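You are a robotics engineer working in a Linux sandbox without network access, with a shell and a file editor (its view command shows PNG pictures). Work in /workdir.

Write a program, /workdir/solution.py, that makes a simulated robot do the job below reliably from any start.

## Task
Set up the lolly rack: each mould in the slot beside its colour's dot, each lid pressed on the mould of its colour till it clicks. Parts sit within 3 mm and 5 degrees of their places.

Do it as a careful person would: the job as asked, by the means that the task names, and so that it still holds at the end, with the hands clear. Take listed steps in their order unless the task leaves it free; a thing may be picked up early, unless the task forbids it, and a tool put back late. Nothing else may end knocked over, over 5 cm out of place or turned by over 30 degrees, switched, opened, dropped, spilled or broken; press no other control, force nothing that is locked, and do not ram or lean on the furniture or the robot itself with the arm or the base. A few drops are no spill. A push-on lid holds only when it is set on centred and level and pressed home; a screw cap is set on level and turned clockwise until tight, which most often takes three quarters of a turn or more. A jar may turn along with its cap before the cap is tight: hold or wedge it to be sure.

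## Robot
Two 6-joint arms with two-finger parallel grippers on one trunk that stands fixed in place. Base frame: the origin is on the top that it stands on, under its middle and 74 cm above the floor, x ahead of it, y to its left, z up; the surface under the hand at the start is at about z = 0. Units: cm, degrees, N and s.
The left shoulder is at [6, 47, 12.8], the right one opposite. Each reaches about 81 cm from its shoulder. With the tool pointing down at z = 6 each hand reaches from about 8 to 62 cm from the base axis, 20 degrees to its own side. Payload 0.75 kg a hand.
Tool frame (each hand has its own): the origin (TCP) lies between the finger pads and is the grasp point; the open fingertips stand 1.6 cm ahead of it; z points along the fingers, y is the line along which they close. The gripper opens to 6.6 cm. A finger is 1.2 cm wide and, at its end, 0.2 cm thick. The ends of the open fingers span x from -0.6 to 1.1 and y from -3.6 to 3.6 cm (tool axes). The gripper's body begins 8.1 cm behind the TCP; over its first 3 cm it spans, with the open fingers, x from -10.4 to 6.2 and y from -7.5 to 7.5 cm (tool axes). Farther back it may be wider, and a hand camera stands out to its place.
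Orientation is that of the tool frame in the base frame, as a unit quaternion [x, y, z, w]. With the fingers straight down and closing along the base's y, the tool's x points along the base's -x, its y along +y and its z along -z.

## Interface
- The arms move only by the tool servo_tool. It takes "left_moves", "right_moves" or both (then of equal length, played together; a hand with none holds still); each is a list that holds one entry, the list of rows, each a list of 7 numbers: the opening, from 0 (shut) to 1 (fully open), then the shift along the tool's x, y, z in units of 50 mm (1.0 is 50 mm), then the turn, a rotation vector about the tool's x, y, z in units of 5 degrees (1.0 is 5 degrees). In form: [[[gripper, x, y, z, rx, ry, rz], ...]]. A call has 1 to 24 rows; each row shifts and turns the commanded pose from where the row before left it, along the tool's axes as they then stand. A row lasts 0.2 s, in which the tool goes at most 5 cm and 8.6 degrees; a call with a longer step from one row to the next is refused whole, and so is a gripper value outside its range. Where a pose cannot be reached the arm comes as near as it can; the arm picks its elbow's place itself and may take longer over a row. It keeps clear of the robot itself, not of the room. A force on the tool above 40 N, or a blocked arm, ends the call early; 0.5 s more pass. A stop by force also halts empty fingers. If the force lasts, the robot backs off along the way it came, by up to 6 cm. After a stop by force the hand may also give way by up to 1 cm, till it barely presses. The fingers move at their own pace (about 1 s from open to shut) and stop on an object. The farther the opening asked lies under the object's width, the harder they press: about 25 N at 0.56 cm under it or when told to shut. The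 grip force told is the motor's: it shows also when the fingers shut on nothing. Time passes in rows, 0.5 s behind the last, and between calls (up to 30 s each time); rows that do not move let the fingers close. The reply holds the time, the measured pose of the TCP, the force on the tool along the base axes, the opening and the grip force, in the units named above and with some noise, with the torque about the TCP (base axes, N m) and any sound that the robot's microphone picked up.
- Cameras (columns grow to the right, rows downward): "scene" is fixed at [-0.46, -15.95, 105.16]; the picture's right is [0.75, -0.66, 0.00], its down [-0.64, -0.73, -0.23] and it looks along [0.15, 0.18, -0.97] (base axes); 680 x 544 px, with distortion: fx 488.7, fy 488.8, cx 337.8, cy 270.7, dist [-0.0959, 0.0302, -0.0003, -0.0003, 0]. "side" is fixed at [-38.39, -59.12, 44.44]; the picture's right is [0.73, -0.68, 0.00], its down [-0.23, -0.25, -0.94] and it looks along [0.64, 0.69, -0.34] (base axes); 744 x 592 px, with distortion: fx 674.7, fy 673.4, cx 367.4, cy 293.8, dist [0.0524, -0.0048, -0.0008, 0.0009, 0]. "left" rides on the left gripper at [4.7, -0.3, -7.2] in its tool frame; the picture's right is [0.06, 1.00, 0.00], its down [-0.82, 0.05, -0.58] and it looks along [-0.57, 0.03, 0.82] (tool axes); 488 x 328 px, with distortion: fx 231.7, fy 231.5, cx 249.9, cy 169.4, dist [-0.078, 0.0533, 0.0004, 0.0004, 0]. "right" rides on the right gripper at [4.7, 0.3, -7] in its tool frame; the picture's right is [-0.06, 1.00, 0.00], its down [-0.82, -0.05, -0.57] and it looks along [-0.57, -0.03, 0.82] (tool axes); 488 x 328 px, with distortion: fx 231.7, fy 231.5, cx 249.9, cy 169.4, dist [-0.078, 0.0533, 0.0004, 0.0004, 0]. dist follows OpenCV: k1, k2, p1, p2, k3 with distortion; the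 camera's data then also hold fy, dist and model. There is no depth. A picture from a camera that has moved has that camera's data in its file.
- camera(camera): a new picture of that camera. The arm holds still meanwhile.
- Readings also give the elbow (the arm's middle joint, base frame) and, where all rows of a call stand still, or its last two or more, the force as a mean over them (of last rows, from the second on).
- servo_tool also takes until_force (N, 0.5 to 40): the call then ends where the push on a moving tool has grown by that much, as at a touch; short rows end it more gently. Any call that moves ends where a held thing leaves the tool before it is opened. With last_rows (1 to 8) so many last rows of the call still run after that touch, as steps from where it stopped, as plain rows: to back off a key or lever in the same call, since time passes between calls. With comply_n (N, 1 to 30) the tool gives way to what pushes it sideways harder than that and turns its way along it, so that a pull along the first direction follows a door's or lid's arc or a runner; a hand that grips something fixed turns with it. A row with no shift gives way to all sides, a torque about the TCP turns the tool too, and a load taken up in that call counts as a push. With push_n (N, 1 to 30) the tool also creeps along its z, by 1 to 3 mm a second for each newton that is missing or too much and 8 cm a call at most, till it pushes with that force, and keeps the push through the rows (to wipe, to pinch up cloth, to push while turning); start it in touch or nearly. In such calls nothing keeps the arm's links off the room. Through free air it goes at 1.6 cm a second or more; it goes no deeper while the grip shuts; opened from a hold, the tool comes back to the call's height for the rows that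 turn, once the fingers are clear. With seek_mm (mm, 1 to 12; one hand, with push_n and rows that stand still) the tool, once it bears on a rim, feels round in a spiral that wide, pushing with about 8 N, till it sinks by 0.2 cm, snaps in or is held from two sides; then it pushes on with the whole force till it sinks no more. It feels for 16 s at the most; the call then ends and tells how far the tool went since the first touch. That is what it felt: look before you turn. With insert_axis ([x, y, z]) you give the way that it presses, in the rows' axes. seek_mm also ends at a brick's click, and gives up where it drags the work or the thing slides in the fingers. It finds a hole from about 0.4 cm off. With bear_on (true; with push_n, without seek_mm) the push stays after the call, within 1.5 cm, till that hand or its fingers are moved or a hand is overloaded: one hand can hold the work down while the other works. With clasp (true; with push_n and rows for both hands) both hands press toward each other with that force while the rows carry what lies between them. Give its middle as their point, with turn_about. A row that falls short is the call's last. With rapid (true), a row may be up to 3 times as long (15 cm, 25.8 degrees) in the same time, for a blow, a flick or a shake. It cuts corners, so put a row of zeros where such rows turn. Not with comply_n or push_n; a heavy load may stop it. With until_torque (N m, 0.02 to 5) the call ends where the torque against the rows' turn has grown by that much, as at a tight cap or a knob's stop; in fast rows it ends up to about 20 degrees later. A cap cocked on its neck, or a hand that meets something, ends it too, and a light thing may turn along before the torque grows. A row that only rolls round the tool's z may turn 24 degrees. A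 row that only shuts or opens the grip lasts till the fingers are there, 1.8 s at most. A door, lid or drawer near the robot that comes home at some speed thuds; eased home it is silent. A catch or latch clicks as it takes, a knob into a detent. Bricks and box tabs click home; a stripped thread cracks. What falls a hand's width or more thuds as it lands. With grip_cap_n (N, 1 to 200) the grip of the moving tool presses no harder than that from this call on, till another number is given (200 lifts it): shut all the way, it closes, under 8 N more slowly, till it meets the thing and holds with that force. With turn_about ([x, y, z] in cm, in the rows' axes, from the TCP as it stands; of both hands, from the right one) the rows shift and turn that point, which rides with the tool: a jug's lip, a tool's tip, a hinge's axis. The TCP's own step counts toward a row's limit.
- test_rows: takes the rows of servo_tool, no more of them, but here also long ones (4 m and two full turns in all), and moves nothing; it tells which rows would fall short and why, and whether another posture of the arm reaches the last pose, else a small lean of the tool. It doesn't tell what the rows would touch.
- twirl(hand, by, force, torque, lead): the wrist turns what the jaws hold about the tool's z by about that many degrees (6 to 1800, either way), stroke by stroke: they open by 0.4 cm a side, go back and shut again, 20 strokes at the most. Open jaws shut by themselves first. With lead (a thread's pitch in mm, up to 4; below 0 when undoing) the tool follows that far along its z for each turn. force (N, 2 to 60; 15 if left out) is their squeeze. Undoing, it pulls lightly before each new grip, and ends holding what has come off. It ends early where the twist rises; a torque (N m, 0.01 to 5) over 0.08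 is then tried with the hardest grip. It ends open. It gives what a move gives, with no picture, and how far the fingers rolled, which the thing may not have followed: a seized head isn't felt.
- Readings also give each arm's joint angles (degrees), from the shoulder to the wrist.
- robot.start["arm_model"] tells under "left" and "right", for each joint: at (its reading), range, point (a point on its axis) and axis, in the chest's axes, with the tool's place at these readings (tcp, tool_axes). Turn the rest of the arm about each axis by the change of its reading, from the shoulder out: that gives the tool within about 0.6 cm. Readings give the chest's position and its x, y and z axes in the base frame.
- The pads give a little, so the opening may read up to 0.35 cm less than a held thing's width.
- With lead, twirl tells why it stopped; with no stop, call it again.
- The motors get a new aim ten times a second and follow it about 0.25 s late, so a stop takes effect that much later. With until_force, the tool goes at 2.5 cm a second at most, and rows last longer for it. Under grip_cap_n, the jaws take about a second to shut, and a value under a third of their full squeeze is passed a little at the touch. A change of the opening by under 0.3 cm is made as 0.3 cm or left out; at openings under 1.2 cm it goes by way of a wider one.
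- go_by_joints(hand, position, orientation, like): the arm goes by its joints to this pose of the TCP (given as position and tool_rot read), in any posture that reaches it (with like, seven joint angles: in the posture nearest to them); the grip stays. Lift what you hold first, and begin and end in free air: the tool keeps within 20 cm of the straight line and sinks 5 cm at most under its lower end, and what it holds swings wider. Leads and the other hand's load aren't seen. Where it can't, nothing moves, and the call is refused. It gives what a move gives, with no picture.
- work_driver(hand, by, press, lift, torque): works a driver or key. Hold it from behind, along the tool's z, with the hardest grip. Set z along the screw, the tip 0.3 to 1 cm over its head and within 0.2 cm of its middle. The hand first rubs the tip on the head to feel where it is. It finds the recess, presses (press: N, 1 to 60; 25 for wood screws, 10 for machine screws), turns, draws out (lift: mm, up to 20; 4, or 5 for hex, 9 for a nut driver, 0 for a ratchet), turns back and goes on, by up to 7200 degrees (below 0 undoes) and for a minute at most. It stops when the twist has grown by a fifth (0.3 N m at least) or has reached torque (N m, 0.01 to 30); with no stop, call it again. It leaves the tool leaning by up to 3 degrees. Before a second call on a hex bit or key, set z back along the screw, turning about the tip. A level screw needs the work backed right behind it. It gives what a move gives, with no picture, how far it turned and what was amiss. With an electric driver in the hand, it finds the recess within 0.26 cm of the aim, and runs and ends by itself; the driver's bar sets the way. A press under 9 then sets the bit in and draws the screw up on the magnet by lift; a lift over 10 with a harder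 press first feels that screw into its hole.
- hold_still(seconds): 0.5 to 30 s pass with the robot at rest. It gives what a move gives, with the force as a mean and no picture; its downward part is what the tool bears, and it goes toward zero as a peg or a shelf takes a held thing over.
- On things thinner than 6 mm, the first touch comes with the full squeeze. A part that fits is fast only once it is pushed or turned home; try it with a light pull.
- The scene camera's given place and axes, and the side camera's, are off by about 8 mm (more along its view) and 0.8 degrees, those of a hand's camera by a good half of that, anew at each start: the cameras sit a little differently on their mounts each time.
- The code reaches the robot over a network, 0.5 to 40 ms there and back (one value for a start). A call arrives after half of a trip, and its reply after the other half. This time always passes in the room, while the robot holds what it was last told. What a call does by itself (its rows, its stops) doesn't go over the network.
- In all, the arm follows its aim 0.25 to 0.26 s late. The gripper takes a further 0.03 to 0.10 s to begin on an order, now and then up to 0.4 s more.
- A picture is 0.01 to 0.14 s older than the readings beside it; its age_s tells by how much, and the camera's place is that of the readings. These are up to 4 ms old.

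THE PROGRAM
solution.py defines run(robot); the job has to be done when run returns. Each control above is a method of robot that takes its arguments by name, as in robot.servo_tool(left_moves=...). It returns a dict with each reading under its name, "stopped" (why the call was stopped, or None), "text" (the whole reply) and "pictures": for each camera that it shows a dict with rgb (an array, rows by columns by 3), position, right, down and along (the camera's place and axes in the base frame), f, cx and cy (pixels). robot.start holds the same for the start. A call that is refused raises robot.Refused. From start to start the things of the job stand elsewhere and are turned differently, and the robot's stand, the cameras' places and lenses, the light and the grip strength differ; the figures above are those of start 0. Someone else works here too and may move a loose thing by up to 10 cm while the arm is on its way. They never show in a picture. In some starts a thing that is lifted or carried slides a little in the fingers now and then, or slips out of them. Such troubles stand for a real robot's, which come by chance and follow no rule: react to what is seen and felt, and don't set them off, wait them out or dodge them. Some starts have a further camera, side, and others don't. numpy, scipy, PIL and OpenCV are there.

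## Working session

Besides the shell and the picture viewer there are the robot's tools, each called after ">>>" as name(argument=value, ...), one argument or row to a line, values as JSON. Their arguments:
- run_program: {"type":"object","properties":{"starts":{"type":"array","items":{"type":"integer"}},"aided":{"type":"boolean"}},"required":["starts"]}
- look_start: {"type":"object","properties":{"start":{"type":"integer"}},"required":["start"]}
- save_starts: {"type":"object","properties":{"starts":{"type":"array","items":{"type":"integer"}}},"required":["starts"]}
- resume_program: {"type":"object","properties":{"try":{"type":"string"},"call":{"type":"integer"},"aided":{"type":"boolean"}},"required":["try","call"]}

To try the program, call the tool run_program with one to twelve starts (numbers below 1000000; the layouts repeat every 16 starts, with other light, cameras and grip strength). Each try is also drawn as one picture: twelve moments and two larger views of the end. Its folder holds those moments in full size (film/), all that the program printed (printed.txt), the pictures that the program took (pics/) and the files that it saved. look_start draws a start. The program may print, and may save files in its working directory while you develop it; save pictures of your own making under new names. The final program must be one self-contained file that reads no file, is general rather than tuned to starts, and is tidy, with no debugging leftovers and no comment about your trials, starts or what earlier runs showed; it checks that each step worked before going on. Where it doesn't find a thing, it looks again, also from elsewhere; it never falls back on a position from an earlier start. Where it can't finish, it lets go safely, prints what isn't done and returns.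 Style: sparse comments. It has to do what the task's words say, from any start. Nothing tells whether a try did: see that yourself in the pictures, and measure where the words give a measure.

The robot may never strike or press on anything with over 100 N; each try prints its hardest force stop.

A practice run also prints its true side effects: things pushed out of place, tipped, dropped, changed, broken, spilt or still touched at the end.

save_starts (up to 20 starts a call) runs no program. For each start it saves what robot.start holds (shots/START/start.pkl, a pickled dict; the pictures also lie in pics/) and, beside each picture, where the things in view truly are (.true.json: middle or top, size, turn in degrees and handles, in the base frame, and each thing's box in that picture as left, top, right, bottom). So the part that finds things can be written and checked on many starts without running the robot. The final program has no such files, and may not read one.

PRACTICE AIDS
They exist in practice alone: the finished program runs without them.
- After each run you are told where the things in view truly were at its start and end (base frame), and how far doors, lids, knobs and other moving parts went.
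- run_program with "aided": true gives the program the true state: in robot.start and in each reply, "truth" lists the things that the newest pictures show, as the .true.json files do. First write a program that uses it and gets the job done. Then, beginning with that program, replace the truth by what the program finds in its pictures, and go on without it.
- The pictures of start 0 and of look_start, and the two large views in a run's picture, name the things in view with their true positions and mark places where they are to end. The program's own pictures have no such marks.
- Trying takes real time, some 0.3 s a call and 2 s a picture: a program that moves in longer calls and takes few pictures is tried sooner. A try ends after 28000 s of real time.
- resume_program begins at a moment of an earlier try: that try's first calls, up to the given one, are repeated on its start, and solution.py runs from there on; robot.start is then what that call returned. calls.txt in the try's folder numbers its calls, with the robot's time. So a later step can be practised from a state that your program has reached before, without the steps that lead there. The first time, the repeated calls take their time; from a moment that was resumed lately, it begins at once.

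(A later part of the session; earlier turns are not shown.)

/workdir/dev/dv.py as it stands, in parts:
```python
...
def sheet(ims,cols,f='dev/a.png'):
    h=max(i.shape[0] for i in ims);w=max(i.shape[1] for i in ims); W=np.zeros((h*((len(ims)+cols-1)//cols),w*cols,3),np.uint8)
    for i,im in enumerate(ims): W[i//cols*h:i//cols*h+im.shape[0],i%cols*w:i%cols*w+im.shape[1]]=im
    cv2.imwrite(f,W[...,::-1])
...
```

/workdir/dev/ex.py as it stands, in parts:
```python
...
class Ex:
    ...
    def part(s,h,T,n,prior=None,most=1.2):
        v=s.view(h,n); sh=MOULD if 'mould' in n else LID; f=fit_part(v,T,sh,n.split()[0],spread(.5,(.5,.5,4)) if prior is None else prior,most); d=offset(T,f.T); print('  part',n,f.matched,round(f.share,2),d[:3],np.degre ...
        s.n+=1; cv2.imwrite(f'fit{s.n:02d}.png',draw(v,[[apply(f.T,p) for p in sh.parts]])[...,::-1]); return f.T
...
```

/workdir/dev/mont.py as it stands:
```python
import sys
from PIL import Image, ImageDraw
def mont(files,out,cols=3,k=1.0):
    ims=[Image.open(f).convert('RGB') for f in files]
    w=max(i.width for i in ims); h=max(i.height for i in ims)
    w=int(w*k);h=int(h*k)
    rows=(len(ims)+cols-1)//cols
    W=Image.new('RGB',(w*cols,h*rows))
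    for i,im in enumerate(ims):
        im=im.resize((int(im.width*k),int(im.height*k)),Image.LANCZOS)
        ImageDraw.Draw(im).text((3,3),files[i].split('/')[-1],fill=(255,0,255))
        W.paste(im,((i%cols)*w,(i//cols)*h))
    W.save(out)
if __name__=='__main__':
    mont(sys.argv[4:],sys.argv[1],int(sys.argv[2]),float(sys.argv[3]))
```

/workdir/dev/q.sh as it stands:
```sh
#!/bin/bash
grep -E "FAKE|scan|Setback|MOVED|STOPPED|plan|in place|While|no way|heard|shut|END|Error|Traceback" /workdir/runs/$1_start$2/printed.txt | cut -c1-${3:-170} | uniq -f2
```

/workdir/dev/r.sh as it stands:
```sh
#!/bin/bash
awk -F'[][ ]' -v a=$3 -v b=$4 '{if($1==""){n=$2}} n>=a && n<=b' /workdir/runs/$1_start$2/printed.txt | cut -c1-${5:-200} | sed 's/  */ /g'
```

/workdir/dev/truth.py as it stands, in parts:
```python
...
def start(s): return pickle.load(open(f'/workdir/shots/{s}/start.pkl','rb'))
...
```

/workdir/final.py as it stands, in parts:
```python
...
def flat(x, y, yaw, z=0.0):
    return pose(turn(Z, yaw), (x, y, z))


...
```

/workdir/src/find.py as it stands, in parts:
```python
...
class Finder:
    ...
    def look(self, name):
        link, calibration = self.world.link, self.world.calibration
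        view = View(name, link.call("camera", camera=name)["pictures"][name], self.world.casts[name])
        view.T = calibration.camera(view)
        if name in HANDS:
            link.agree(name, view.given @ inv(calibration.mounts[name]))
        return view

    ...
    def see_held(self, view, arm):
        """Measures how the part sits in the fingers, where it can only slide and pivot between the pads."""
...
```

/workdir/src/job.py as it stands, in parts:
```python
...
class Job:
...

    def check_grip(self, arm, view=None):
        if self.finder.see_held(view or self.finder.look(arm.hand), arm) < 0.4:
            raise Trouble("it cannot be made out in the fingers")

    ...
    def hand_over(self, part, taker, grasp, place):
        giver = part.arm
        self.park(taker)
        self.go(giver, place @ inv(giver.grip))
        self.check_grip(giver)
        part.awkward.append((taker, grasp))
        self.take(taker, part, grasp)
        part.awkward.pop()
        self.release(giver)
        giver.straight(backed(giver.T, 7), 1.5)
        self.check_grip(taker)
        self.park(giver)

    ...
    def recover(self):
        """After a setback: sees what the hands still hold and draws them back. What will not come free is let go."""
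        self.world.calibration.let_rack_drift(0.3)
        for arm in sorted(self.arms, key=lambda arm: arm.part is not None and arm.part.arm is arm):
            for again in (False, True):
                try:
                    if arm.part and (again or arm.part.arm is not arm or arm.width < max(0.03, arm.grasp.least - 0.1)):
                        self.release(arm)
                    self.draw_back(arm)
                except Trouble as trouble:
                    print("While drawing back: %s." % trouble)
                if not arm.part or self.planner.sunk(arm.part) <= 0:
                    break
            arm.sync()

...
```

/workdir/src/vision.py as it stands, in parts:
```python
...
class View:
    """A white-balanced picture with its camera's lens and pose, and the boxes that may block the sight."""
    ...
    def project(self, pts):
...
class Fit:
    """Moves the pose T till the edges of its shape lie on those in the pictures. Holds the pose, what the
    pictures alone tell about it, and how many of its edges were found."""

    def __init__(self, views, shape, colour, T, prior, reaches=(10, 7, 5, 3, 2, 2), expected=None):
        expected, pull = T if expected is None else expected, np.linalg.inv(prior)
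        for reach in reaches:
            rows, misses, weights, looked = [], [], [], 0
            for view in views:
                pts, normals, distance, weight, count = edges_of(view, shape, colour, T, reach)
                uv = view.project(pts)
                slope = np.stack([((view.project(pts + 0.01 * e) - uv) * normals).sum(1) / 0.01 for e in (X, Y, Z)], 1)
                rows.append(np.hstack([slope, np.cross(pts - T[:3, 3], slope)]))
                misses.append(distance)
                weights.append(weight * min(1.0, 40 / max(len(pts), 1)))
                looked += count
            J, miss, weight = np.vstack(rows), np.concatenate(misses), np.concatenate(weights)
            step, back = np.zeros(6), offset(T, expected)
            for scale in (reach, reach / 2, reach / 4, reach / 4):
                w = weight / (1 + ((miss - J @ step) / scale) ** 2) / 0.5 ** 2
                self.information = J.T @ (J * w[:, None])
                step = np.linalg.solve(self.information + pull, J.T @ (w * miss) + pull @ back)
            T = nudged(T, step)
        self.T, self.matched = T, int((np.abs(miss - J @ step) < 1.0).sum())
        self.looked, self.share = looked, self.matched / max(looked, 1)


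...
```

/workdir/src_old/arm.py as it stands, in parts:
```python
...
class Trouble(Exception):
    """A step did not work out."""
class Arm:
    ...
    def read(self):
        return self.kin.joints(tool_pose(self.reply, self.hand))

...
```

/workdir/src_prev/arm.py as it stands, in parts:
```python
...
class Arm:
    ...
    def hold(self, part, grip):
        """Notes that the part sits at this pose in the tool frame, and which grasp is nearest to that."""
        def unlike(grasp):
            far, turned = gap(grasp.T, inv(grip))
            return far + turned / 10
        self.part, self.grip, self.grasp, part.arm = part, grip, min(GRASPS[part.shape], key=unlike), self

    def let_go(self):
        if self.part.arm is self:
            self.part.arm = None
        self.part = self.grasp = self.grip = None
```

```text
start 313: the program ran to its end; ended at 700 s after 443 calls; force stops 0; side effects: none; picture: runs/034_start313/film.png
truly, at the start (base frame, cm): lolly rack middle [25.6, 17.6, 4.1], turned -15.0 degrees; red mould middle [52.4, 37.6, 4.4], turned 139.0 degrees; yellow mould middle [26.8, 33.7, 4.4], turned 30.0 degrees; green mould middle [16.1, 31.2, 4.4], turned 140.0 degrees; blue mould middle [32.1, 54.2, 4.4], turned -108.0 degrees; red lid middle [23.9, -7.9, 1.8], turned 26.0 degrees; yellow lid middle [25.1, -35.8, 1.8], turned -90.0 degrees; green lid middle [38.9, -25.0, 6.7], turned -139.0 degrees; blue lid middle [19.0, -20.5, 1.8], turned -89.0 degrees; lid holder middle [26.6, -26.3, 3.4], turned -62.0 degrees; leaflet middle [58.4, 4.1, 13.3], turned -100.0 degrees
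truly, at the end (base frame, cm): lolly rack middle [25.6, 17.6, 4.1], turned -15.0 degrees; red mould middle [20.4, 15.9, 5.0], turned 165.0 degrees; yellow mould middle [29.1, 13.6, 5.0], turned -15.0 degrees; green mould middle [22.1, 21.6, 5.0], turned 165.0 degrees; blue mould middle [30.6, 19.3, 5.0], turned 165.0 degrees; red lid middle [20.4, 15.9, 8.9], turned -15.0 degrees; yellow lid middle [29.1, 13.6, 8.9], turned -15.0 degrees; green lid middle [22.1, 21.6, 8.9], turned -15.0 degrees; blue lid middle [30.6, 19.3, 8.9], turned 165.0 degrees; lid holder middle [26.6, -26.2, 3.4], turned -62.0 degrees
3 -0.01 -0.01]
[443 700s] survey  
The rack is set up.
...........................................................................................................................................................................................................................................................................................................................................................................................................................................................................................................................................................................................................................................................................................................................................................................................................................................................................................................................................................................................................................................................................................................................................................................................................................................................................................................................................................................................................................................................................................................................................................................................................................................................................................................................................................................................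.....................................................................................................................................................................................................................................................................................................................................................................................................................................................................................................................................................................................................................................................................................................
[443 700s] END real 845s cpu 65s setbacks 0

start 1050: the program ran to its end; ended at 670 s after 437 calls; force stops 0; side effects: none; picture: runs/034_start1050/film.png
truly, at the start (base frame, cm): lolly rack middle [25.4, 2.6, 4.1], turned -30.0 degrees; red mould middle [27.8, 31.8, 4.4], turned -58.0 degrees; yellow mould middle [37.0, 21.7, 4.4], turned -89.0 degrees; green mould middle [28.8, 19.8, 4.4], turned -178.0 degrees; blue mould middle [19.5, 31.2, 4.4], turned -164.0 degrees; red lid middle [39.4, -23.6, 6.6], turned -76.0 degrees; yellow lid middle [16.7, -30.4, 1.8], turned -149.0 degrees; green lid middle [39.5, -36.6, 1.8], turned 51.0 degrees; blue lid middle [32.1, -22.1, 6.7], turned -142.0 degrees; lid holder middle [30.9, -26.7, 3.4], turned -104.0 degrees; leaflet middle [55.2, 15.8, 13.3], turned -96.0 degrees
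truly, at the end (base frame, cm): lolly rack middle [25.4, 2.6, 4.1], turned -30.0 degrees; red mould middle [20.0, 2.3, 5.0], turned -30.0 degrees; yellow mould middle [27.7, -2.2, 5.0], turned -30.0 degrees; green mould middle [23.0, 7.4, 5.0], turned 149.0 degrees; blue mould middle [30.7, 2.9, 5.0], turned 150.0 degrees; red lid middle [20.0, 2.3, 8.9], turned -31.0 degrees; yellow lid middle [27.7, -2.2, 8.9], turned 150.0 degrees; green lid middle [23.0, 7.4, 8.9], turned 147.0 degrees; blue lid middle [30.7, 2.9, 8.9], turned 149.0 degrees; lid holder middle [30.9, -26.7, 3.4], turned -105.0 degrees
. 0. 0. 0. 0.]
[437 670s] survey  
The rack is set up.
.................................................................................................................................................................................................................................................................................................................................................................................................................................................................................................................................................................................................................................................................................................................................................................................................................................................................................................................................................................................................................................................................................................................................................................................................................................................................................................................................................................................................................................................................................................................................................................................................................................................................................................................................................................................................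...............................................................................................................................................................................................................................................................................................................................................................................................................................................................................................................................................................................................................................................................................................
[437 670s] END real 793s cpu 61s setbacks 1

start 1001: the program ran to its end; ended at 660 s after 425 calls; force stops 0; side effects: none; picture: runs/034_start1001/film.png
truly, at the start (base frame, cm): lolly rack middle [25.6, 17.6, 4.1], turned -15.0 degrees; red mould middle [52.4, 37.6, 4.4], turned 139.0 degrees; yellow mould middle [26.8, 33.7, 4.4], turned 30.0 degrees; green mould middle [16.1, 31.2, 4.4], turned 140.0 degrees; blue mould middle [32.1, 54.2, 4.4], turned -108.0 degrees; red lid middle [23.9, -7.9, 1.8], turned 26.0 degrees; yellow lid middle [25.1, -35.8, 1.8], turned -90.0 degrees; green lid middle [38.9, -25.0, 6.7], turned -139.0 degrees; blue lid middle [19.0, -20.5, 1.8], turned -89.0 degrees; lid holder middle [26.6, -26.3, 3.4], turned -62.0 degrees
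truly, at the end (base frame, cm): lolly rack middle [25.6, 17.6, 4.1], turned -15.0 degrees; red mould middle [20.4, 15.9, 5.0], turned 165.0 degrees; yellow mould middle [29.2, 13.5, 5.0], turned -15.0 degrees; green mould middle [22.0, 21.7, 5.0], turned 165.0 degrees; blue mould middle [30.7, 19.4, 5.0], turned 165.0 degrees; red lid middle [20.4, 15.9, 8.9], turned -16.0 degrees; yellow lid middle [29.2, 13.5, 8.9], turned -16.0 degrees; green lid middle [22.0, 21.7, 8.9], turned -15.0 degrees; blue lid middle [30.7, 19.4, 8.9], turned 165.0 degrees; lid holder middle [26.6, -26.3, 3.4], turned -62.0 degrees
4  0.03  0.  ]
[425 660s] survey  
The rack is set up.
...........................................................................................................................................................................................................................................................................................................................................................................................................................................................................................................................................................................................................................................................................................................................................................................................................................................................................................................................................................................................................................................................................................................................................................................................................................................................................................................................................................................................................................................................................................................................................................................................................................................................................................................................................................................................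.....................................................................................................................................................................................................................................................................................................................................................................................................................................................................................................................................................................................................................................................................................................
[425 660s] END real 798s cpu 65s setbacks 0

start 1019: the program ran to its end; ended at 696 s after 460 calls; force stops 0; side effects: none; picture: runs/034_start1019/film.png
truly, at the start (base frame, cm): lolly rack middle [28.1, 1.9, 4.1], turned -16.0 degrees; red mould middle [41.2, 45.5, 4.4], turned -52.0 degrees; yellow mould middle [48.2, 24.6, 4.4], turned 63.0 degrees; green mould middle [31.1, 19.6, 4.4], turned -173.0 degrees; blue mould middle [23.7, 31.6, 4.4], turned 95.0 degrees; red lid middle [33.5, -19.4, 1.8], turned 138.0 degrees; yellow lid middle [24.7, -17.0, 1.8], turned -85.0 degrees; green lid middle [49.0, -27.5, 1.8], turned 163.0 degrees; blue lid middle [31.3, -32.9, 6.8], turned -90.0 degrees; lid holder middle [34.3, -32.8, 3.4], turned -90.0 degrees; leaflet middle [60.9, -1.7, 13.3], turned -90.0 degrees
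truly, at the end (base frame, cm): lolly rack middle [28.1, 1.8, 4.1], turned -16.0 degrees; red mould middle [22.9, 0.2, 5.0], turned -15.0 degrees; yellow mould middle [31.7, -2.3, 5.0], turned 164.0 degrees; green mould middle [24.6, 5.9, 5.0], turned 164.0 degrees; blue mould middle [33.1, 3.4, 5.0], turned 164.0 degrees; red lid middle [22.9, 0.2, 8.9], turned 164.0 degrees; yellow lid middle [31.7, -2.3, 8.9], turned -17.0 degrees; green lid middle [24.6, 5.9, 8.9], turned 164.0 degrees; blue lid middle [33.1, 3.4, 8.9], turned -17.0 degrees; lid holder middle [34.2, -32.8, 3.4], turned -90.0 degrees
2  0.05  0.02]
[460 696s] survey  
The rack is set up.
..................................................................................................................................................................................................................................................................................................................................................................................................................................................................................................................................................................................................................................................................................................................................................................................................................................................................................................................................................................................................................................................................................................................................................................................................................................................................................................................................................................................................................................................................................................................................................................................................................................................................................................................................................................................................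..............................................................................................................................................................................................................................................................................................................................................................................................................................................................................................................................................................................................................................................................................................
[460 696s] END real 834s cpu 58s setbacks 0

start 1023: the program ran to its end; ended at 703 s after 452 calls; force stops 0; side effects: none; picture: runs/034_start1023/film.png
truly, at the start (base frame, cm): lolly rack middle [25.9, -7.5, 4.1], turned -50.0 degrees; red mould middle [35.5, 29.3, 4.4], turned -78.0 degrees; yellow mould middle [34.7, 8.5, 4.4], turned 170.0 degrees; green mould middle [13.7, 12.4, 4.4], turned -119.0 degrees; blue mould middle [14.4, 32.1, 4.4], turned 69.0 degrees; red lid middle [37.1, -33.5, 1.8], turned 86.0 degrees; yellow lid middle [19.9, -34.6, 1.8], turned -176.0 degrees; green lid middle [47.4, -36.9, 1.8], turned 162.0 degrees; blue lid middle [29.5, -43.0, 6.8], turned -102.0 degrees; leaflet middle [54.0, -2.8, 13.3], turned -97.0 degrees; lid holder middle [32.5, -43.6, 3.4], turned -102.0 degrees
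truly, at the end (base frame, cm): lolly rack middle [25.9, -7.5, 4.1], turned -50.0 degrees; red mould middle [20.6, -5.9, 5.0], turned -50.0 degrees; yellow mould middle [26.4, -12.8, 5.0], turned 130.0 degrees; green mould middle [25.3, -2.0, 5.0], turned -50.0 degrees; blue mould middle [31.0, -9.0, 5.0], turned -49.0 degrees; red lid middle [20.6, -5.9, 8.9], turned 130.0 degrees; yellow lid middle [26.4, -12.8, 8.9], turned -50.0 degrees; green lid middle [25.3, -2.0, 8.9], turned 131.0 degrees; blue lid middle [31.0, -9.0, 8.9], turned -50.0 degrees; lid holder middle [32.2, -43.6, 3.4], turned -102.0 degrees
  -0.07  0.09]
[452 703s] survey  
The rack is set up.
........................................................................................................................................................................................................................................................................................................................................................................................................................................................................................................................................................................................................................................................................................................................................................................................................................................................................................................................................................................................................................................................................................................................................................................................................................................................................................................................................................................................................................................................................................................................................................................................................................................................................................................................................................................................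........................................................................................................................................................................................................................................................................................................................................................................................................................................................................................................................................................................................................................................................................................................
[452 703s] END real 849s cpu 64s setbacks 0

start 1099: the program ran to its end; ended at 698 s after 460 calls; force stops 0; side effects: none; picture: runs/034_start1099/film.png
truly, at the start (base frame, cm): lolly rack middle [28.1, 1.9, 4.1], turned -16.0 degrees; red mould middle [41.2, 45.5, 4.4], turned -52.0 degrees; yellow mould middle [48.2, 24.6, 4.4], turned 63.0 degrees; green mould middle [31.1, 19.6, 4.4], turned -173.0 degrees; blue mould middle [23.7, 31.6, 4.4], turned 95.0 degrees; red lid middle [33.5, -19.4, 1.8], turned 138.0 degrees; yellow lid middle [24.7, -17.0, 1.8], turned -85.0 degrees; green lid middle [49.0, -27.5, 1.8], turned 163.0 degrees; blue lid middle [31.3, -32.9, 6.8], turned -90.0 degrees; lid holder middle [34.3, -32.8, 3.4], turned -90.0 degrees; leaflet middle [60.9, -1.7, 13.3], turned -90.0 degrees
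truly, at the end (base frame, cm): lolly rack middle [28.1, 1.8, 4.1], turned -16.0 degrees; red mould middle [22.9, 0.2, 5.0], turned -17.0 degrees; yellow mould middle [31.6, -2.2, 5.0], turned -16.0 degrees; green mould middle [24.4, 5.9, 5.0], turned 164.0 degrees; blue mould middle [33.1, 3.4, 5.0], turned 164.0 degrees; red lid middle [22.9, 0.2, 8.9], turned 164.0 degrees; yellow lid middle [31.6, -2.2, 8.9], turned -16.0 degrees; green lid middle [24.4, 5.9, 8.9], turned 165.0 degrees; blue lid middle [33.1, 3.4, 8.9], turned -14.0 degrees; lid holder middle [34.3, -32.8, 3.4], turned -90.0 degrees
1 -0.03  0.09]
[460 698s] survey  
The rack is set up.
..................................................................................................................................................................................................................................................................................................................................................................................................................................................................................................................................................................................................................................................................................................................................................................................................................................................................................................................................................................................................................................................................................................................................................................................................................................................................................................................................................................................................................................................................................................................................................................................................................................................................................................................................................................................................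..............................................................................................................................................................................................................................................................................................................................................................................................................................................................................................................................................................................................................................................................................................
[460 698s] END real 825s cpu 59s setbacks 0

start 1084: the program ran to its end; ended at 958 s after 610 calls; force stops 0; side effects: none; picture: runs/034_start1084/film.png
truly, at the start (base frame, cm): lolly rack middle [26.9, -11.0, 4.1], turned 128.0 degrees; red mould middle [50.4, 21.5, 4.4], turned -174.0 degrees; yellow mould middle [22.0, 8.3, 4.4], turned -92.0 degrees; green mould middle [29.6, 22.0, 4.4], turned -53.0 degrees; blue mould middle [19.7, 35.5, 4.4], turned 108.0 degrees; red lid middle [38.6, -33.1, 6.5], turned 80.0 degrees; yellow lid middle [17.0, -31.3, 1.8], turned 176.0 degrees; green lid middle [48.6, -40.8, 1.8], turned 136.0 degrees; blue lid middle [30.7, -46.3, 1.8], turned 78.0 degrees; lid holder middle [33.9, -38.4, 3.4], turned -92.0 degrees
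truly, at the end (base frame, cm): lolly rack middle [27.0, -11.0, 4.1], turned 128.0 degrees; red mould middle [32.1, -12.6, 5.0], turned -52.0 degrees; yellow mould middle [26.5, -5.6, 5.0], turned -52.0 degrees; green mould middle [27.4, -16.3, 5.0], turned 129.0 degrees; blue mould middle [21.8, -9.3, 5.0], turned -52.0 degrees; red lid middle [32.1, -12.6, 8.9], turned 128.0 degrees; yellow lid middle [26.5, -5.6, 8.9], turned 129.0 degrees; green lid middle [27.4, -16.3, 8.9], turned 128.0 degrees; blue lid middle [21.8, -9.3, 8.9], turned 128.0 degrees; lid holder middle [33.9, -38.4, 3.4], turned -92.0 degrees
 -0.05  0.03]
[610 958s] survey  
The rack is set up.
.......................................................................................................................................................................................................................................................................................................................................................................................................................................................................................................................................................................................................................................................................................................................................................................................................................................................................................................................................................................................................................................................................................................................................................................................................................................................................................................................................................................................................................................................................................................................................................................................................................................................................................................................................................................................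.........................................................................................................................................................................................................................................................................................................................................................................................................................................................................................................................................................................................................................................................................................................
[610 958s] END real 1099s cpu 73s setbacks 1

start 1080: the program ran to its end; ended at 739 s after 460 calls; force stops 0; side effects: none; picture: runs/034_start1080/film.png
truly, at the start (base frame, cm): lolly rack middle [24.1, -10.9, 4.1], turned 175.0 degrees; red mould middle [35.4, 28.2, 4.4], turned -172.0 degrees; yellow mould middle [26.5, 9.2, 4.4], turned 36.0 degrees; green mould middle [15.3, 9.2, 4.4], turned 180.0 degrees; blue mould middle [36.9, 17.0, 4.4], turned -89.0 degrees; red lid middle [38.9, -28.8, 1.8], turned 26.0 degrees; yellow lid middle [26.6, -46.5, 6.6], turned -168.0 degrees; green lid middle [55.2, -42.9, 1.8], turned -25.0 degrees; blue lid middle [33.2, -39.3, 6.7], turned 52.0 degrees; lid holder middle [39.5, -43.6, 3.4], turned -86.0 degrees
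truly, at the end (base frame, cm): lolly rack middle [24.1, -10.8, 4.1], turned 175.0 degrees; red mould middle [28.8, -8.1, 5.0], turned -5.0 degrees; yellow mould middle [19.8, -7.4, 5.0], turned 175.0 degrees; green mould middle [28.3, -14.1, 5.0], turned 175.0 degrees; blue mould middle [19.2, -13.4, 5.0], turned -5.0 degrees; red lid middle [28.8, -8.1, 8.9], turned -6.0 degrees; yellow lid middle [19.8, -7.4, 8.9], turned 174.0 degrees; green lid middle [28.3, -14.1, 8.9], turned -5.0 degrees; blue lid middle [19.2, -13.4, 8.9], turned -6.0 degrees; lid holder middle [39.5, -43.6, 3.4], turned -86.0 degrees
3 -0.13  0.24]
[460 739s] survey  
The rack is set up.
...........................................................................................................................................................................................................................................................................................................................................................................................................................................................................................................................................................................................................................................................................................................................................................................................................................................................................................................................................................................................................................................................................................................................................................................................................................................................................................................................................................................................................................................................................................................................................................................................................................................................................................................................................................................................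.....................................................................................................................................................................................................................................................................................................................................................................................................................................................................................................................................................................................................................................................................................................
[460 739s] END real 878s cpu 68s setbacks 0

start 1042: the program ran to its end; ended at 741 s after 471 calls; force stops 0; side effects: none; picture: runs/034_start1042/film.png
truly, at the start (base frame, cm): lolly rack middle [30.3, 4.5, 4.1], turned 33.0 degrees; red mould middle [32.4, 43.0, 4.4], turned -154.0 degrees; yellow mould middle [39.1, 25.1, 4.4], turned -94.0 degrees; green mould middle [8.6, 8.5, 4.4], turned 0.0 degrees; blue mould middle [29.1, 22.9, 4.4], turned 54.0 degrees; red lid middle [35.4, -42.6, 1.8], turned -112.0 degrees; yellow lid middle [26.7, -16.3, 1.8], turned 28.0 degrees; green lid middle [47.0, -30.6, 1.8], turned 34.0 degrees; blue lid middle [22.8, -48.3, 1.8], turned -17.0 degrees; leaflet middle [57.0, -4.4, 13.3], turned -92.0 degrees; lid holder middle [29.3, -34.7, 3.4], turned -92.0 degrees
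truly, at the end (base frame, cm): lolly rack middle [30.3, 4.5, 4.1], turned 33.0 degrees; red mould middle [28.2, -0.4, 5.0], turned -147.0 degrees; yellow mould middle [35.7, 4.4, 5.0], turned 33.0 degrees; green mould middle [25.0, 4.5, 5.0], turned -147.0 degrees; blue mould middle [32.4, 9.4, 5.0], turned -147.0 degrees; red lid middle [28.2, -0.4, 8.9], turned -147.0 degrees; yellow lid middle [35.7, 4.4, 8.9], turned 33.0 degrees; green lid middle [25.0, 4.5, 8.9], turned 34.0 degrees; blue lid middle [32.4, 9.4, 8.9], turned -146.0 degrees; lid holder middle [29.3, -34.7, 3.4], turned -92.0 degrees
9 -0.12 -0.03]
[471 741s] survey  
The rack is set up.
.................................................................................................................................................................................................................................................................................................................................................................................................................................................................................................................................................................................................................................................................................................................................................................................................................................................................................................................................................................................................................................................................................................................................................................................................................................................................................................................................................................................................................................................................................................................................................................................................................................................................................................................................................................................................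...............................................................................................................................................................................................................................................................................................................................................................................................................................................................................................................................................................................................................................................................................................
[471 741s] END real 881s cpu 61s setbacks 0
```

```bash
cd /workdir && cp dev/final_v028.py /tmp/x.py; for s in 308 310 311 1050 1084; do echo "== $s"; grep -E "Setback|MOVED|STOPPED|While|no way|in place" runs/034_start$s/printed.txt | cut -c1-170; done; echo; dev/q.sh 034 308 130 | tail -60
```

```text
== 308
[64 136s]    !!MOVED red mould [35.0, 33.7, 4.4] -> [34.0, 30.4, 4.4] -90.0 0
[64 136s]    STOPPED stopped in row 12 (left hand): the held thing left the tool; the commanded pose is now the measured one
Setback with the blue mould: the left arm was stopped: stopped in row 12 (left hand): the held thing left the tool; the commanded pose is now the measured one.
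The blue mould is in place.
The green mould is in place.
The yellow mould is in place.
The red mould is in place.
The blue lid is in place.
The green lid is in place.
The yellow lid is in place.
Setback with the red lid: the left hand cannot get at it.
Setback with the red lid: it cannot be made out in the fingers.
Setback with the red lid: it cannot be made out in the fingers.
The red lid is in place.
== 310
The blue mould is in place.
The green mould is in place.
The yellow mould is in place.
The red mould is in place.
The blue lid is in place.
There is no way to bring the green lid home for now.
The yellow lid is in place.
The red lid is in place.
The green lid is in place.
== 311
The blue mould is in place.
The green mould is in place.
The yellow mould is in place.
The red mould is in place.
There is no way to bring the blue lid home for now.
The green lid is in place.
The yellow lid is in place.
Setback with the red lid: what the right hand holds is not clear.
The red lid is in place.
The blue lid is in place.
== 1050
The blue mould is in place.
The green mould is in place.
The yellow mould is in place.
The red mould is in place.
The blue lid is in place.
Setback with the green lid: it cannot be made out in the fingers.
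The green lid is in place.
The yellow lid is in place.
The red lid is in place.
== 1084
The blue mould is in place.
The green mould is in place.
The yellow mould is in place.
The red mould is in place.
The blue lid is in place.
The green lid is in place.
[500 788s]    STOPPED stopped in row 24 (right hand): the held thing left the tool; the commanded pose is now the measured one
Setback with the yellow lid: the right arm was stopped: stopped in row 24 (right hand): the held thing left the tool; the commanded pose is now the measured one.
The yellow lid is in place.
The red lid is in place.

[88 174s]    shut 4.16
[90 177s] plan blue mould hand over R Hy7 > fit
[105 198s]    shut 2.64
[109 207s] plan blue mould fit
The blue mould is in place.
[132 239s] plan green mould pick L Hy0 > fit
[145 257s]    shut 2.62
[147 260s] plan green mould fit
The green mould is in place.
[180 308s] plan yellow mould pick L Hy0 > fit
[195 331s]    shut 2.62
[197 334s] plan yellow mould fit
The yellow mould is in place.
[222 373s] plan red mould pick L Hy0 > fit
[233 388s]    shut 2.62
[235 391s] plan red mould fit
The red mould is in place.
[253 421s] plan blue lid pick L Tx140 > hand over R Hy7 > fit
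[282 467s]    shut 0.98
[284 470s] plan blue lid hand over R Hy7 > fit
[299 491s]    shut 1.08
[304 503s] plan blue lid fit
[319 524s]     heard: snap
The blue lid is in place.
[327 534s] plan green lid pick R Tx105 roll13+0.0 > hand over L Hx14 > fit
[330 540s] plan green lid pick R Tx105 > hand over L Hx14 > fit
[339 550s]    shut 0.92
[341 553s] plan green lid hand over L Hx14 > fit
[357 575s]    shut 1.88
[361 584s] plan green lid fit
[378 608s]     heard: snap
The green lid is in place.
[386 619s] plan yellow lid pick R Tx120 > hand over L Hy7 > fit
[389 626s] plan yellow lid pick R Tx105 > hand over L Hy0 > fit
[399 641s]    shut 0.86
[401 644s] plan yellow lid hand over L Hy0 > fit
[413 661s]    shut 1.08
[417 669s] plan yellow lid fit
[437 698s]     heard: snap
The yellow lid is in place.
[446 710s] plan red lid pick L Hx60 roll0+0.1 > hand over R Ty90 > hand over L Hy0 > fit
[450 720s] plan red lid None
Setback with the red lid: the left hand cannot get at it.
[457 731s] plan red lid pick L Hx60 roll0+0.2 > hand over R Ty90 > hand over L Hy0 > fit
[469 752s]    shut 1.66
[471 754s] plan red lid hand over R Ty90 > hand over L Hy0 > fit
[485 775s]    shut 0.14
[489 783s] plan red lid hand over L Hy0 > fit
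Setback with the red lid: it cannot be made out in the fingers.
[499 798s] plan red lid hand over L Hy0 > fit
Setback with the red lid: it cannot be made out in the fingers.
[515 828s] plan red lid pick R Ty105 > hand over L Hy0 > fit
[518 833s] plan red lid pick R Ty90 > hand over L Hy0 > fit
[529 846s]    shut 0.20
[531 849s] plan red lid hand over L Hy0 > fit
[548 874s]    shut 1.08
[553 884s] plan red lid fit
[569 907s]     heard: snap
The red lid is in place.
[578 919s] END real 1062s cpu 83s setbacks 4
```

```bash
cd /workdir && dev/r.sh 034 308 46 76 170; echo ......; dev/r.sh 034 308 483 515 190; echo ......; grep -B14 -A8 "holds is not clear" runs/034_start311/printed.txt | cut -c1-190 | sed 's/  */ /g'; echo .....;  grep -B14 -A10 "made out" runs/034_start1050/printed.txt | cut -c1-190 | sed 's/  */ /g'
```

```text
[46 102s] shut 2.62
[48 105s] held blue mould q 0.78 w 2.60 change [-0.16 0.05 0.75 0.17 -0.99 -0.43] vs Hy14 [-0.21 -0.03 0.79 0.17 -1.01 -0.26] true [24.9, 48.9, 14.9] yaw -39.0 ti
[48 105s] plan blue mould fit
[51 112s] rack left True share 0.98 n 191 moved [ 0.26 -0.1 -0.08 -0.33 0.26 -0.38]
[51 112s] held blue mould q 0.65 w 2.60 change [ 0.04 0.18 -0.1 0.91 0.01 0.06] vs Hy14 [-0.17 0.15 0.69 1.08 -1. -0.21] true [30.4, -1.8, 14.3] yaw 39.0 til
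[59 123s] settle 7 calls [0.11 0.09 0.16] -> [ 0.03 0.07 0.16 -0.11 0.21 0.09]
[60 123s] rack left True share 0.95 n 184 moved [ 0.12 0.01 -0.05 -0.35 0.14 -0.3 ]
[60 123s] held blue mould q 0.67 w 2.62 change [ 0.03 0.01 -0.05 -0.01 0.02 -0.07] vs Hy14 [-0.14 0.16 0.64 1.07 -0.98 -0.27] true [30.9, -1.9, 12.5] yaw 39.0 til
[61 125s] down z 17.2 F [-2.4 3.8 4.1] off [-0.08 0.07 1.05 -0.84 -0.61 0.15]
[64 136s] !!MOVED red mould [35.0, 33.7, 4.4] -> [34.0, 30.4, 4.4] -90.0 0
[64 136s] STOPPED stopped in row 12 (left hand): the held thing left the tool; the commanded pose is now the measured one
[64 136s] heard: thud
Setback with the blue mould: the left arm was stopped: stopped in row 12 (left hand): the held thing left the tool; the commanded pose is now the measured one.
[72 145s] rack scene True share 1.00 n 207 moved [-0. -0.01 0.04 0. 0.06 0.12]
[72 145s] survey bm:50,38/85 gm:19,26/2 ym:43,24/0 rm:34,31/1 bl:27,-17/104 gl:41,-28/104 yl:14,-29/104 rl:36,-21/101 
[72 145s] plan blue mould pick L Tx90 roll0+0.3 > hand over R Hy0 > fit
[76 158s] locate blue mould q 0.91 (array([49.94, 37.98, 0.95]), 86) 0.68 true [50.0, 37.1, 1.3] yaw 50.0 tilt 88
[76 158s] leaflet False share 1.00 [0. 0. 0. 0. 0. 0.]
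[76 158s] see yellow mould q 0.76 [ -0.87 0.61 -0.47 0.23 0.31 -10.83] 
[76 158s] see red mould q 0.00 [0. 0. 0. 0. 0. 0.] 
[76 158s] plan blue mould pick L Tx90 roll0+0.3 > hand over R Hy7 > fit
......
[483 773s] settle 2 calls [0.25 0.03 0.14] -> [ 0.11 -0.03 0.01 -0.57 0.52 0.16]
[484 773s] see red lid q 0.93 [-0. -0.07 0.07 0.37 -0.45 0.26] 
[485 775s] shut 0.14
[488 778s] held red lid q 0.69 w 0.14 change [ 0.05 0.01 -0.07 0.15 0.82 0.62] vs Ty90 [ 0.04 0.04 -0.19 1.39 0.4 0.75] true [19.5, -13.3, 19.3] yaw -156.0 tilt 88
[489 783s] plan red lid hand over L Hy0 > fit
[491 787s] held red lid q 0.37 w 0.14 change [0. 0. 0. 0. 0. 0.] vs Ty90 [ 0.04 0.04 -0.19 1.39 0.4 0.75] true [17.7, 19.2, 17.6] yaw -71.0 tilt 31
Setback with the red lid: it cannot be made out in the fingers.
[498 798s] held red lid q 0.72 w 0.12 change [-0.08 -0.18 0.04 -1.01 0.12 1.96] vs Ty90 [-0.05 -0.14 -0.15 0.37 0.55 2.71] true [27.0, -51.6, 31.9] yaw 99.0 tilt 90
[499 798s] rack scene True share 1.00 n 145 moved [-0.03 -0.01 0.09 -0.1 0.06 -0.05]
[499 798s] survey rl:28,-52/90 
[499 798s] plan red lid hand over L Hy0 > fit
[502 806s] held red lid q 0.35 w 0.12 change [0. 0. 0. 0. 0. 0.] vs Ty90 [-0.05 -0.14 -0.15 0.37 0.55 2.71] true [17.1, 19.0, 17.8] yaw -72.0 tilt 30
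Setback with the red lid: it cannot be made out in the fingers.
[507 818s] down z 5.8 F [ 2.8 0.2 -0.1] off [ 0.02 -0.05 -0.23 0.02 0.01 0.14]
[508 819s] down z 4.9 F [-1.1 -0.1 0. ] off [-0.1 -0.07 -0.03 0. -0.09 0.09]
[510 822s] down z 8.0 F [-2.6 -0.6 -0.8] off [-0.18 0.05 -0.27 -0.02 0.25 0.02]
[515 828s] rack scene True share 1.00 n 145 moved [-0.02 -0.01 0.09 -0.1 0.07 0.02]
[515 828s] survey rl:45,-43/116 
[515 828s] plan red lid pick R Ty105 > hand over L Hy0 > fit
......
[322 519s] see red lid q 0.74 [-0. -0.22 -0.23 -0.22 -0.26 0.66] 
[322 519s] rack right False share 0.00 n 0 moved [0. 0. 0. 0. 0. 0.]
[322 519s] holder True share 1.00 [-0.05 0.12 0.04 -0.31 -0.16 0.01]
[322 519s] leaflet False share 0.00 [0. 0. 0. 0. 0. 0.]
[322 519s] see blue lid q 0.00 [0. 0. 0. 0. 0. 0.] 
[324 523s] settle 1 calls [-0.17 -0.25 -0.34] -> [-0.06 -0.15 -0.24 -0.01 0.16 -0.15]
[325 523s] see red lid q 0.67 [-0.12 0.11 0.17 -0.32 -0.4 0.19] 
[327 526s] settle 1 calls [-0.22 -0.05 -0.33] -> [-0.08 -0.09 -0.07 -0.26 -0.03 -0.15]
[328 526s] see red lid q 0.67 [ 0.04 0.02 -0.03 -0.15 -0.21 -0.15] 
[332 531s] settle 3 calls [-0.15 -0.17 -0.44] -> [-0.07 -0.03 -0.05 0.06 0.02 -0.35]
[333 531s] see red lid q 0.57 [-0.04 0.13 0.11 -0.73 -0.49 -0.18] 
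[334 533s] shut 0.86
[336 536s] held red lid q 0.43 w 0.20 change [ 0.08 -0.43 6.63 23.67 -44.53 4.15] vs Tx120 [ 0.44 -0.38 3.45 -1.37 -1.17 0.04] true [42.7, -17.5, 10.7] yaw -63.0 tilt 124
[336 536s] plan red lid hand over L Hy7 > fit
Setback with the red lid: what the right hand holds is not clear.
[345 550s] rack scene True share 1.00 n 177 moved [ 0. -0.01 -0.01 0.01 -0.04 0.07]
[345 550s] leaflet False share 0.33 [0. 0. 0. 0. 0. 0.]
[345 550s] survey bl:30,-20/102 rl:44,-15/112 
[345 550s] plan red lid pick R Ty105 > hand over L Hy7 > fit
[348 556s] locate red lid q 0.94 (array([ 43.35, -14.74, 3.54]), 113) 0.79 true [44.3, -14.2, 3.0] yaw 10.0 tilt 112
[348 556s] holder True share 1.00 [-0.28 -0.09 0.25 0.05 0.03 -0.24]
[348 556s] leaflet True share 1.00 [0.52 0.03 0.01 0.01 0.04 0.28]
[348 556s] see blue lid q 0.00 [0. 0. 0. 0. 0. 0.] 
.....
[233 377s] settle 3 calls [-0.11 0.12 -0.03] -> [-0.1 0.08 -0.02 0.16 -0.27 -0.07]
[234 377s] see green lid q 0.76 [ 0.02 0.02 -0.03 0.04 -0.02 0.11] 
[235 378s] shut 1.68
[237 381s] held green lid q 0.75 w 1.68 change [-0.02 -0.02 0.14 -0.37 0.27 0.11] vs Hx90 [-0.14 -0.05 0.15 -0.23 0.46 -0.02] true [39.7, -36.3, 12.8] yaw 51.0 tilt 102
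[237 381s] plan green lid hand over L Ty90 > hand over R Hx14 > fit
[239 385s] held green lid q 0.79 w 1.68 change [ 0.01 0.01 -0.03 0.29 -0.01 0.05] vs Hx90 [-0.13 -0.04 0.12 0.06 0.45 0.03] true [29.9, -12.8, 18.6] yaw 63.0 tilt 115
[242 390s] see green lid q 0.87 [ 0.01 -0.26 0. 1.07 0.57 0.66] 
[244 394s] settle 1 calls [-0. 0.02 -0.14] -> [-0.02 -0. -0.08 0.21 -0.25 0.15]
[245 394s] see green lid q 0.87 [ 0.02 0.04 0.07 0.46 0.01 -0.78] 
[247 396s] see green lid q 0.86 [ 0.02 0.04 0.01 -0.39 0.15 -0.01] 
[248 397s] shut 0.21
[251 400s] held green lid q 0.61 w 0.21 change [ 0.02 0.15 -0.05 1.47 -0.11 -1.44] vs Ty90 [-0.05 0.05 -0.08 2.04 0.32 -1.29] true [29.9, -12.8, 18.7] yaw 63.0 tilt 115
[252 404s] plan green lid hand over R Hx14 > fit
[254 408s] held green lid q 0.40 w 0.21 change [0. 0. 0. 0. 0. 0.] vs Ty90 [-0.05 0.05 -0.08 2.04 0.32 -1.29] true [19.9, 18.3, 16.7] yaw 92.0 tilt 59
Setback with the green lid: it cannot be made out in the fingers.
[259 415s] held green lid q 0.67 w 0.21 change [-0.11 0.33 -0.01 0.82 -4.13 -2.96] vs Ty90 [-0.16 0.37 -0.09 2.91 -3.85 -4.17] true [28.2, 51.9, 31.9] yaw 85.0 tilt 90
[261 416s] rack scene True share 0.99 n 151 moved [-0. 0. 0. 0.04 -0.02 -0.01]
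[261 416s] leaflet False share 0.45 [0. 0. 0. 0. 0. 0.]
[261 416s] survey gl:28,52/86 yl:17,-30/104 rl:39,-23/5 
[261 416s] plan green lid hand over R Hx14 > fit
[263 420s] held green lid q 0.42 w 0.21 change [-0. -0.17 0.09 11.6 5.66 3.87] vs Ty90 [-0.17 0.2 0.01 14.41 2.34 -0.82] true [19.6, 18.4, 16.8] yaw 91.0 tilt 62
[266 427s] see green lid q 0.80 [-0.33 0.31 -0.16 1.05 -9.44 6.43] 
[270 433s] settle 3 calls [-0.23 0.25 -0.03] -> [-0.01 0.13 -0.05 -0.6 -0.21 0.3 ]
[271 433s] see green lid q 0.84 [ 0.02 -0.04 0.07 0.37 -0.33 -0.94] 
[279 445s] settle 7 calls [-0.05 0.22 0.14] -> [ 0.05 0.07 0.01 0.06 -0.18 0.62]
```

```bash
cd /workdir && python3 dev/mont.py dev/a.png 3 0.5 runs/034_start308/ov/{488,491,502}_*.jpg runs/034_start1050/ov/{251,254,263}_*.jpg runs/034_start311/ov/{328,333,336}_*.jpg
```

```text
(no output)
```

View /workdir/dev/a.png

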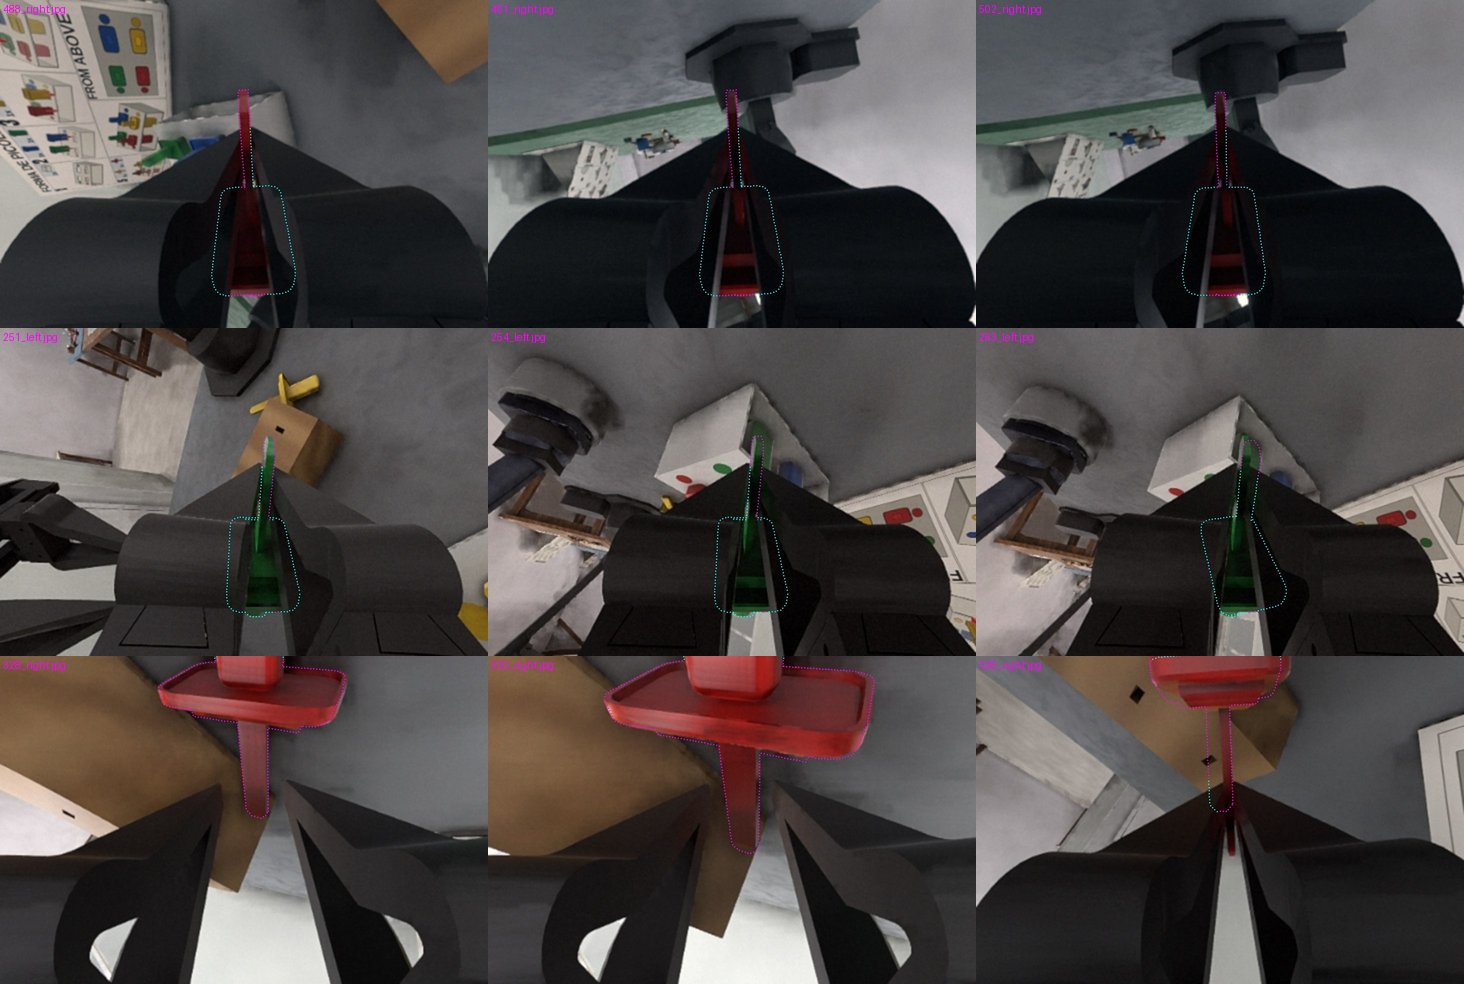

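```bash
cd /workdir && python3 - <<'E'
def sub(path,a,b):
    s=open(path).read()
    assert s.count(a)==1,(path,a,s.count(a))
    open(path,'w').write(s.replace(a,b))
sub('src/arm.py','''    def let_go(self):
''','''    def still_holds(self):
        """Judges by the opening; a part gripped across may have rolled onto its broad faces."""
        if self.grasp.across and self.width < self.grasp.least - 0.1:
            self.hold(self.part, self.grip @ flat(0, 0, 90))
        return self.width > max(0.03, self.grasp.least - 0.1)

    def let_go(self):
''')
sub('src/job.py','''    def check_grip(self, arm, view=None):
        if self.finder.see_held(view or self.finder.look(arm.hand), arm) < 0.4:
''','''    def check_grip(self, arm, view=None, least=0.4):
        if not arm.still_holds():
            raise Trouble("it has left the fingers")
        if self.finder.see_held(view or self.finder.look(arm.hand), arm) < least:
''')
sub('src/job.py','''        self.check_grip(giver)
''','''        self.check_grip(giver, least=0.2)  # the taker's camera sees it better
''')
sub('src/job.py','arm.part.arm is not arm or arm.width < max(0.03, arm.grasp.least - 0.1)):','arm.part.arm is not arm or not arm.still_holds()):')
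E
cat > dev/drops.py <<'E'
from dv import *
import glob,re,os
for f in sorted(glob.glob('/workdir/runs/*/printed.txt')):
    L=open(f).read().splitlines()
    for i,l in enumerate(L):
        if 'STOPPED' in l and 'left the tool' in l and 'FAKE' not in ''.join(L[max(0,i-3):i+1]):
            nxt=[x for x in L[i:i+25] if 'Setback' in x or 'survey' in x][:2]
            prev=[x for x in L[:i] if ' held ' in x][-1:]
            pl=[x for x in L[:i] if ' plan ' in x][-1:]
            m=re.search(r'true (\[[^\]]*\])',prev[0]) if prev else None
            print(f.split('/')[-2],l.split(']')[0],re.search(r'row \d+ \(\w',l)[0],'last',m and m[1],pl[0].split('plan ')[1][:34],'|',nxt[-1].split('survey')[-1][:60])
E
python3 dev/drops.py; grep -h -E "held .* w (0\.0|-)" runs/0[23]*/printed.txt | cut -c1-60 | head -20; grep -h -o -E "shut 0\.[0-2][0-9]" runs/0[23]*/printed.txt | sort | uniq -c | tr '\n' ';'
python3 - <<'E'
import sys; sys.path[:0]=['/workdir/dev']
from dv import *
st=start(0); v=View('scene',st['pictures']['scene'])
im=np.clip(v.rgb*1.2,0,255).astype(np.uint8).copy()
for x in range(-20,90,10):
    for y in range(-80,90,10):
        uv=v.project(np.array([x,y,0.]))
        cv2.circle(im,tuple(uv.round().astype(int)),2,(255,0,255),-1)
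        if x%20==0 and y%20==0: cv2.putText(im,'%d,%d'%(x,y),tuple(uv.round().astype(int)),0,0.35,(255,255,0))
sheet([cv2.resize(im,None,fx=1.4,fy=1.4)],1)
E
```

```text
014_start0 [380 590s row 10 (l last [29.3, -2.1, 16.2] green lid hand over R Ty90 > hand  |  gl:39,16/104 yl:19,-29/99 rl:38,-33/1 
016_start4 [117 218s row 8 (l last [24.1, 51.1, 26.4] blue mould fit |  bm:43,43/90 gm:19,26/0 ym:43,24/1 rm:35,34/0 bl:27,-17/102 
016_start4 [302 508s row 6 (l last [27.5, 3.0, 13.3] red mould pick L Hy0 > fit |  rm:42,40/87 bl:27,-18/102 gl:41,-28/99 yl:14,-29/99 rl:36,-
016_start9 [395 613s row 11 (r last [29.1, 13.4, 10.1] red lid pick R Tx90 > hand over L  |  rl:30,1/103 
017_start36 [115 208s row 8 (l last [38.1, 4.0, 13.1] yellow mould pick L Hy0 > fit |  ym:40,21/1 rm:35,34/0 bl:27,-17/103 gl:41,-28/103 yl:14,-29
017_start37 [180 288s row 12 (l last [30.2, 1.2, 12.9] red mould pick L Hy14 > set down R |  rm:29,32/1 bl:24,-45/104 gl:44,-40/102 yl:18,-23/102 rl:32,
017_start44 [406 636s row 8 (r last [17.1, -31.2, 12.7] yellow lid hand over L Hy21 > fit |  yl:19,-18/103 rl:? 
018_start52 [131 245s row 18 (l last [31.1, -1.3, 13.3] blue mould fit |  bm:22,48/88 gm:19,26/4 ym:43,24/0 rm:35,34/0 bl:27,-17/104 
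019_start65 [325 554s row 7 (l last [26.5, 51.9, 26.8] yellow mould fit |  bm:13,-25/86 ym:30,-4/88 rm:21,27/1 bl:35,-25/103 gl:48,-38
019_start68 [261 438s row 15 (l last [24.6, 51.2, 26.6] yellow mould fit |  ym:36,27/86 rm:35,34/0 bl:27,-17/103 gl:41,-28/103 yl:14,-2
020_start81 [130 227s row 6 (l last [30.2, -1.9, 12.6] green mould pick L Hy0 > fit |  gm:10,24/85 ym:36,25/1 rm:21,27/0 bl:35,-24/103 gl:49,-38/9
026_start117 [47 105s row 10 (l last None blue mould pick L Hy0 > fit |  bm:31,38/85 gm:8,10/5 ym:36,14/4 rm:29,32/3 bl:25,-45/101 g
026_start117 [442 803s row 15 (r last [26.0, -52.0, 26.7] red mould fit |  bm:29,-1/92 ym:36,14/0 rm:? bl:25,-45/101 gl:44,-40/102 yl:
034_start1084 [500 788s row 24 (r last [17.0, -31.2, 12.5] yellow lid hand over L Hy21 > fit |  yl:1,16/103 rl:39,-34/9 
034_start308 [64 136s row 12 (l last [30.9, -1.9, 12.5] blue mould fit |  bm:50,38/85 gm:19,26/2 ym:43,24/0 rm:34,31/1 bl:27,-17/104 
[599 949s]    held green lid q 0.69 w 0.04 change [ 0.01 -0.
[602 959s]    held green lid q 0.73 w 0.04 change [ 0.01  0.
[491 806s]    held yellow lid q 0.69 w 0.03 change [ 0.08 -0
[495 820s]    held yellow lid q 0.70 w 0.03 change [ 0.01 -0
     79 shut 0.00;      1 shut 0.03;      1 shut 0.04;      1 shut 0.12;      3 shut 0.14;      7 shut 0.19;      7 shut 0.20;      4 shut 0.21;      3 shut 0.22;
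```

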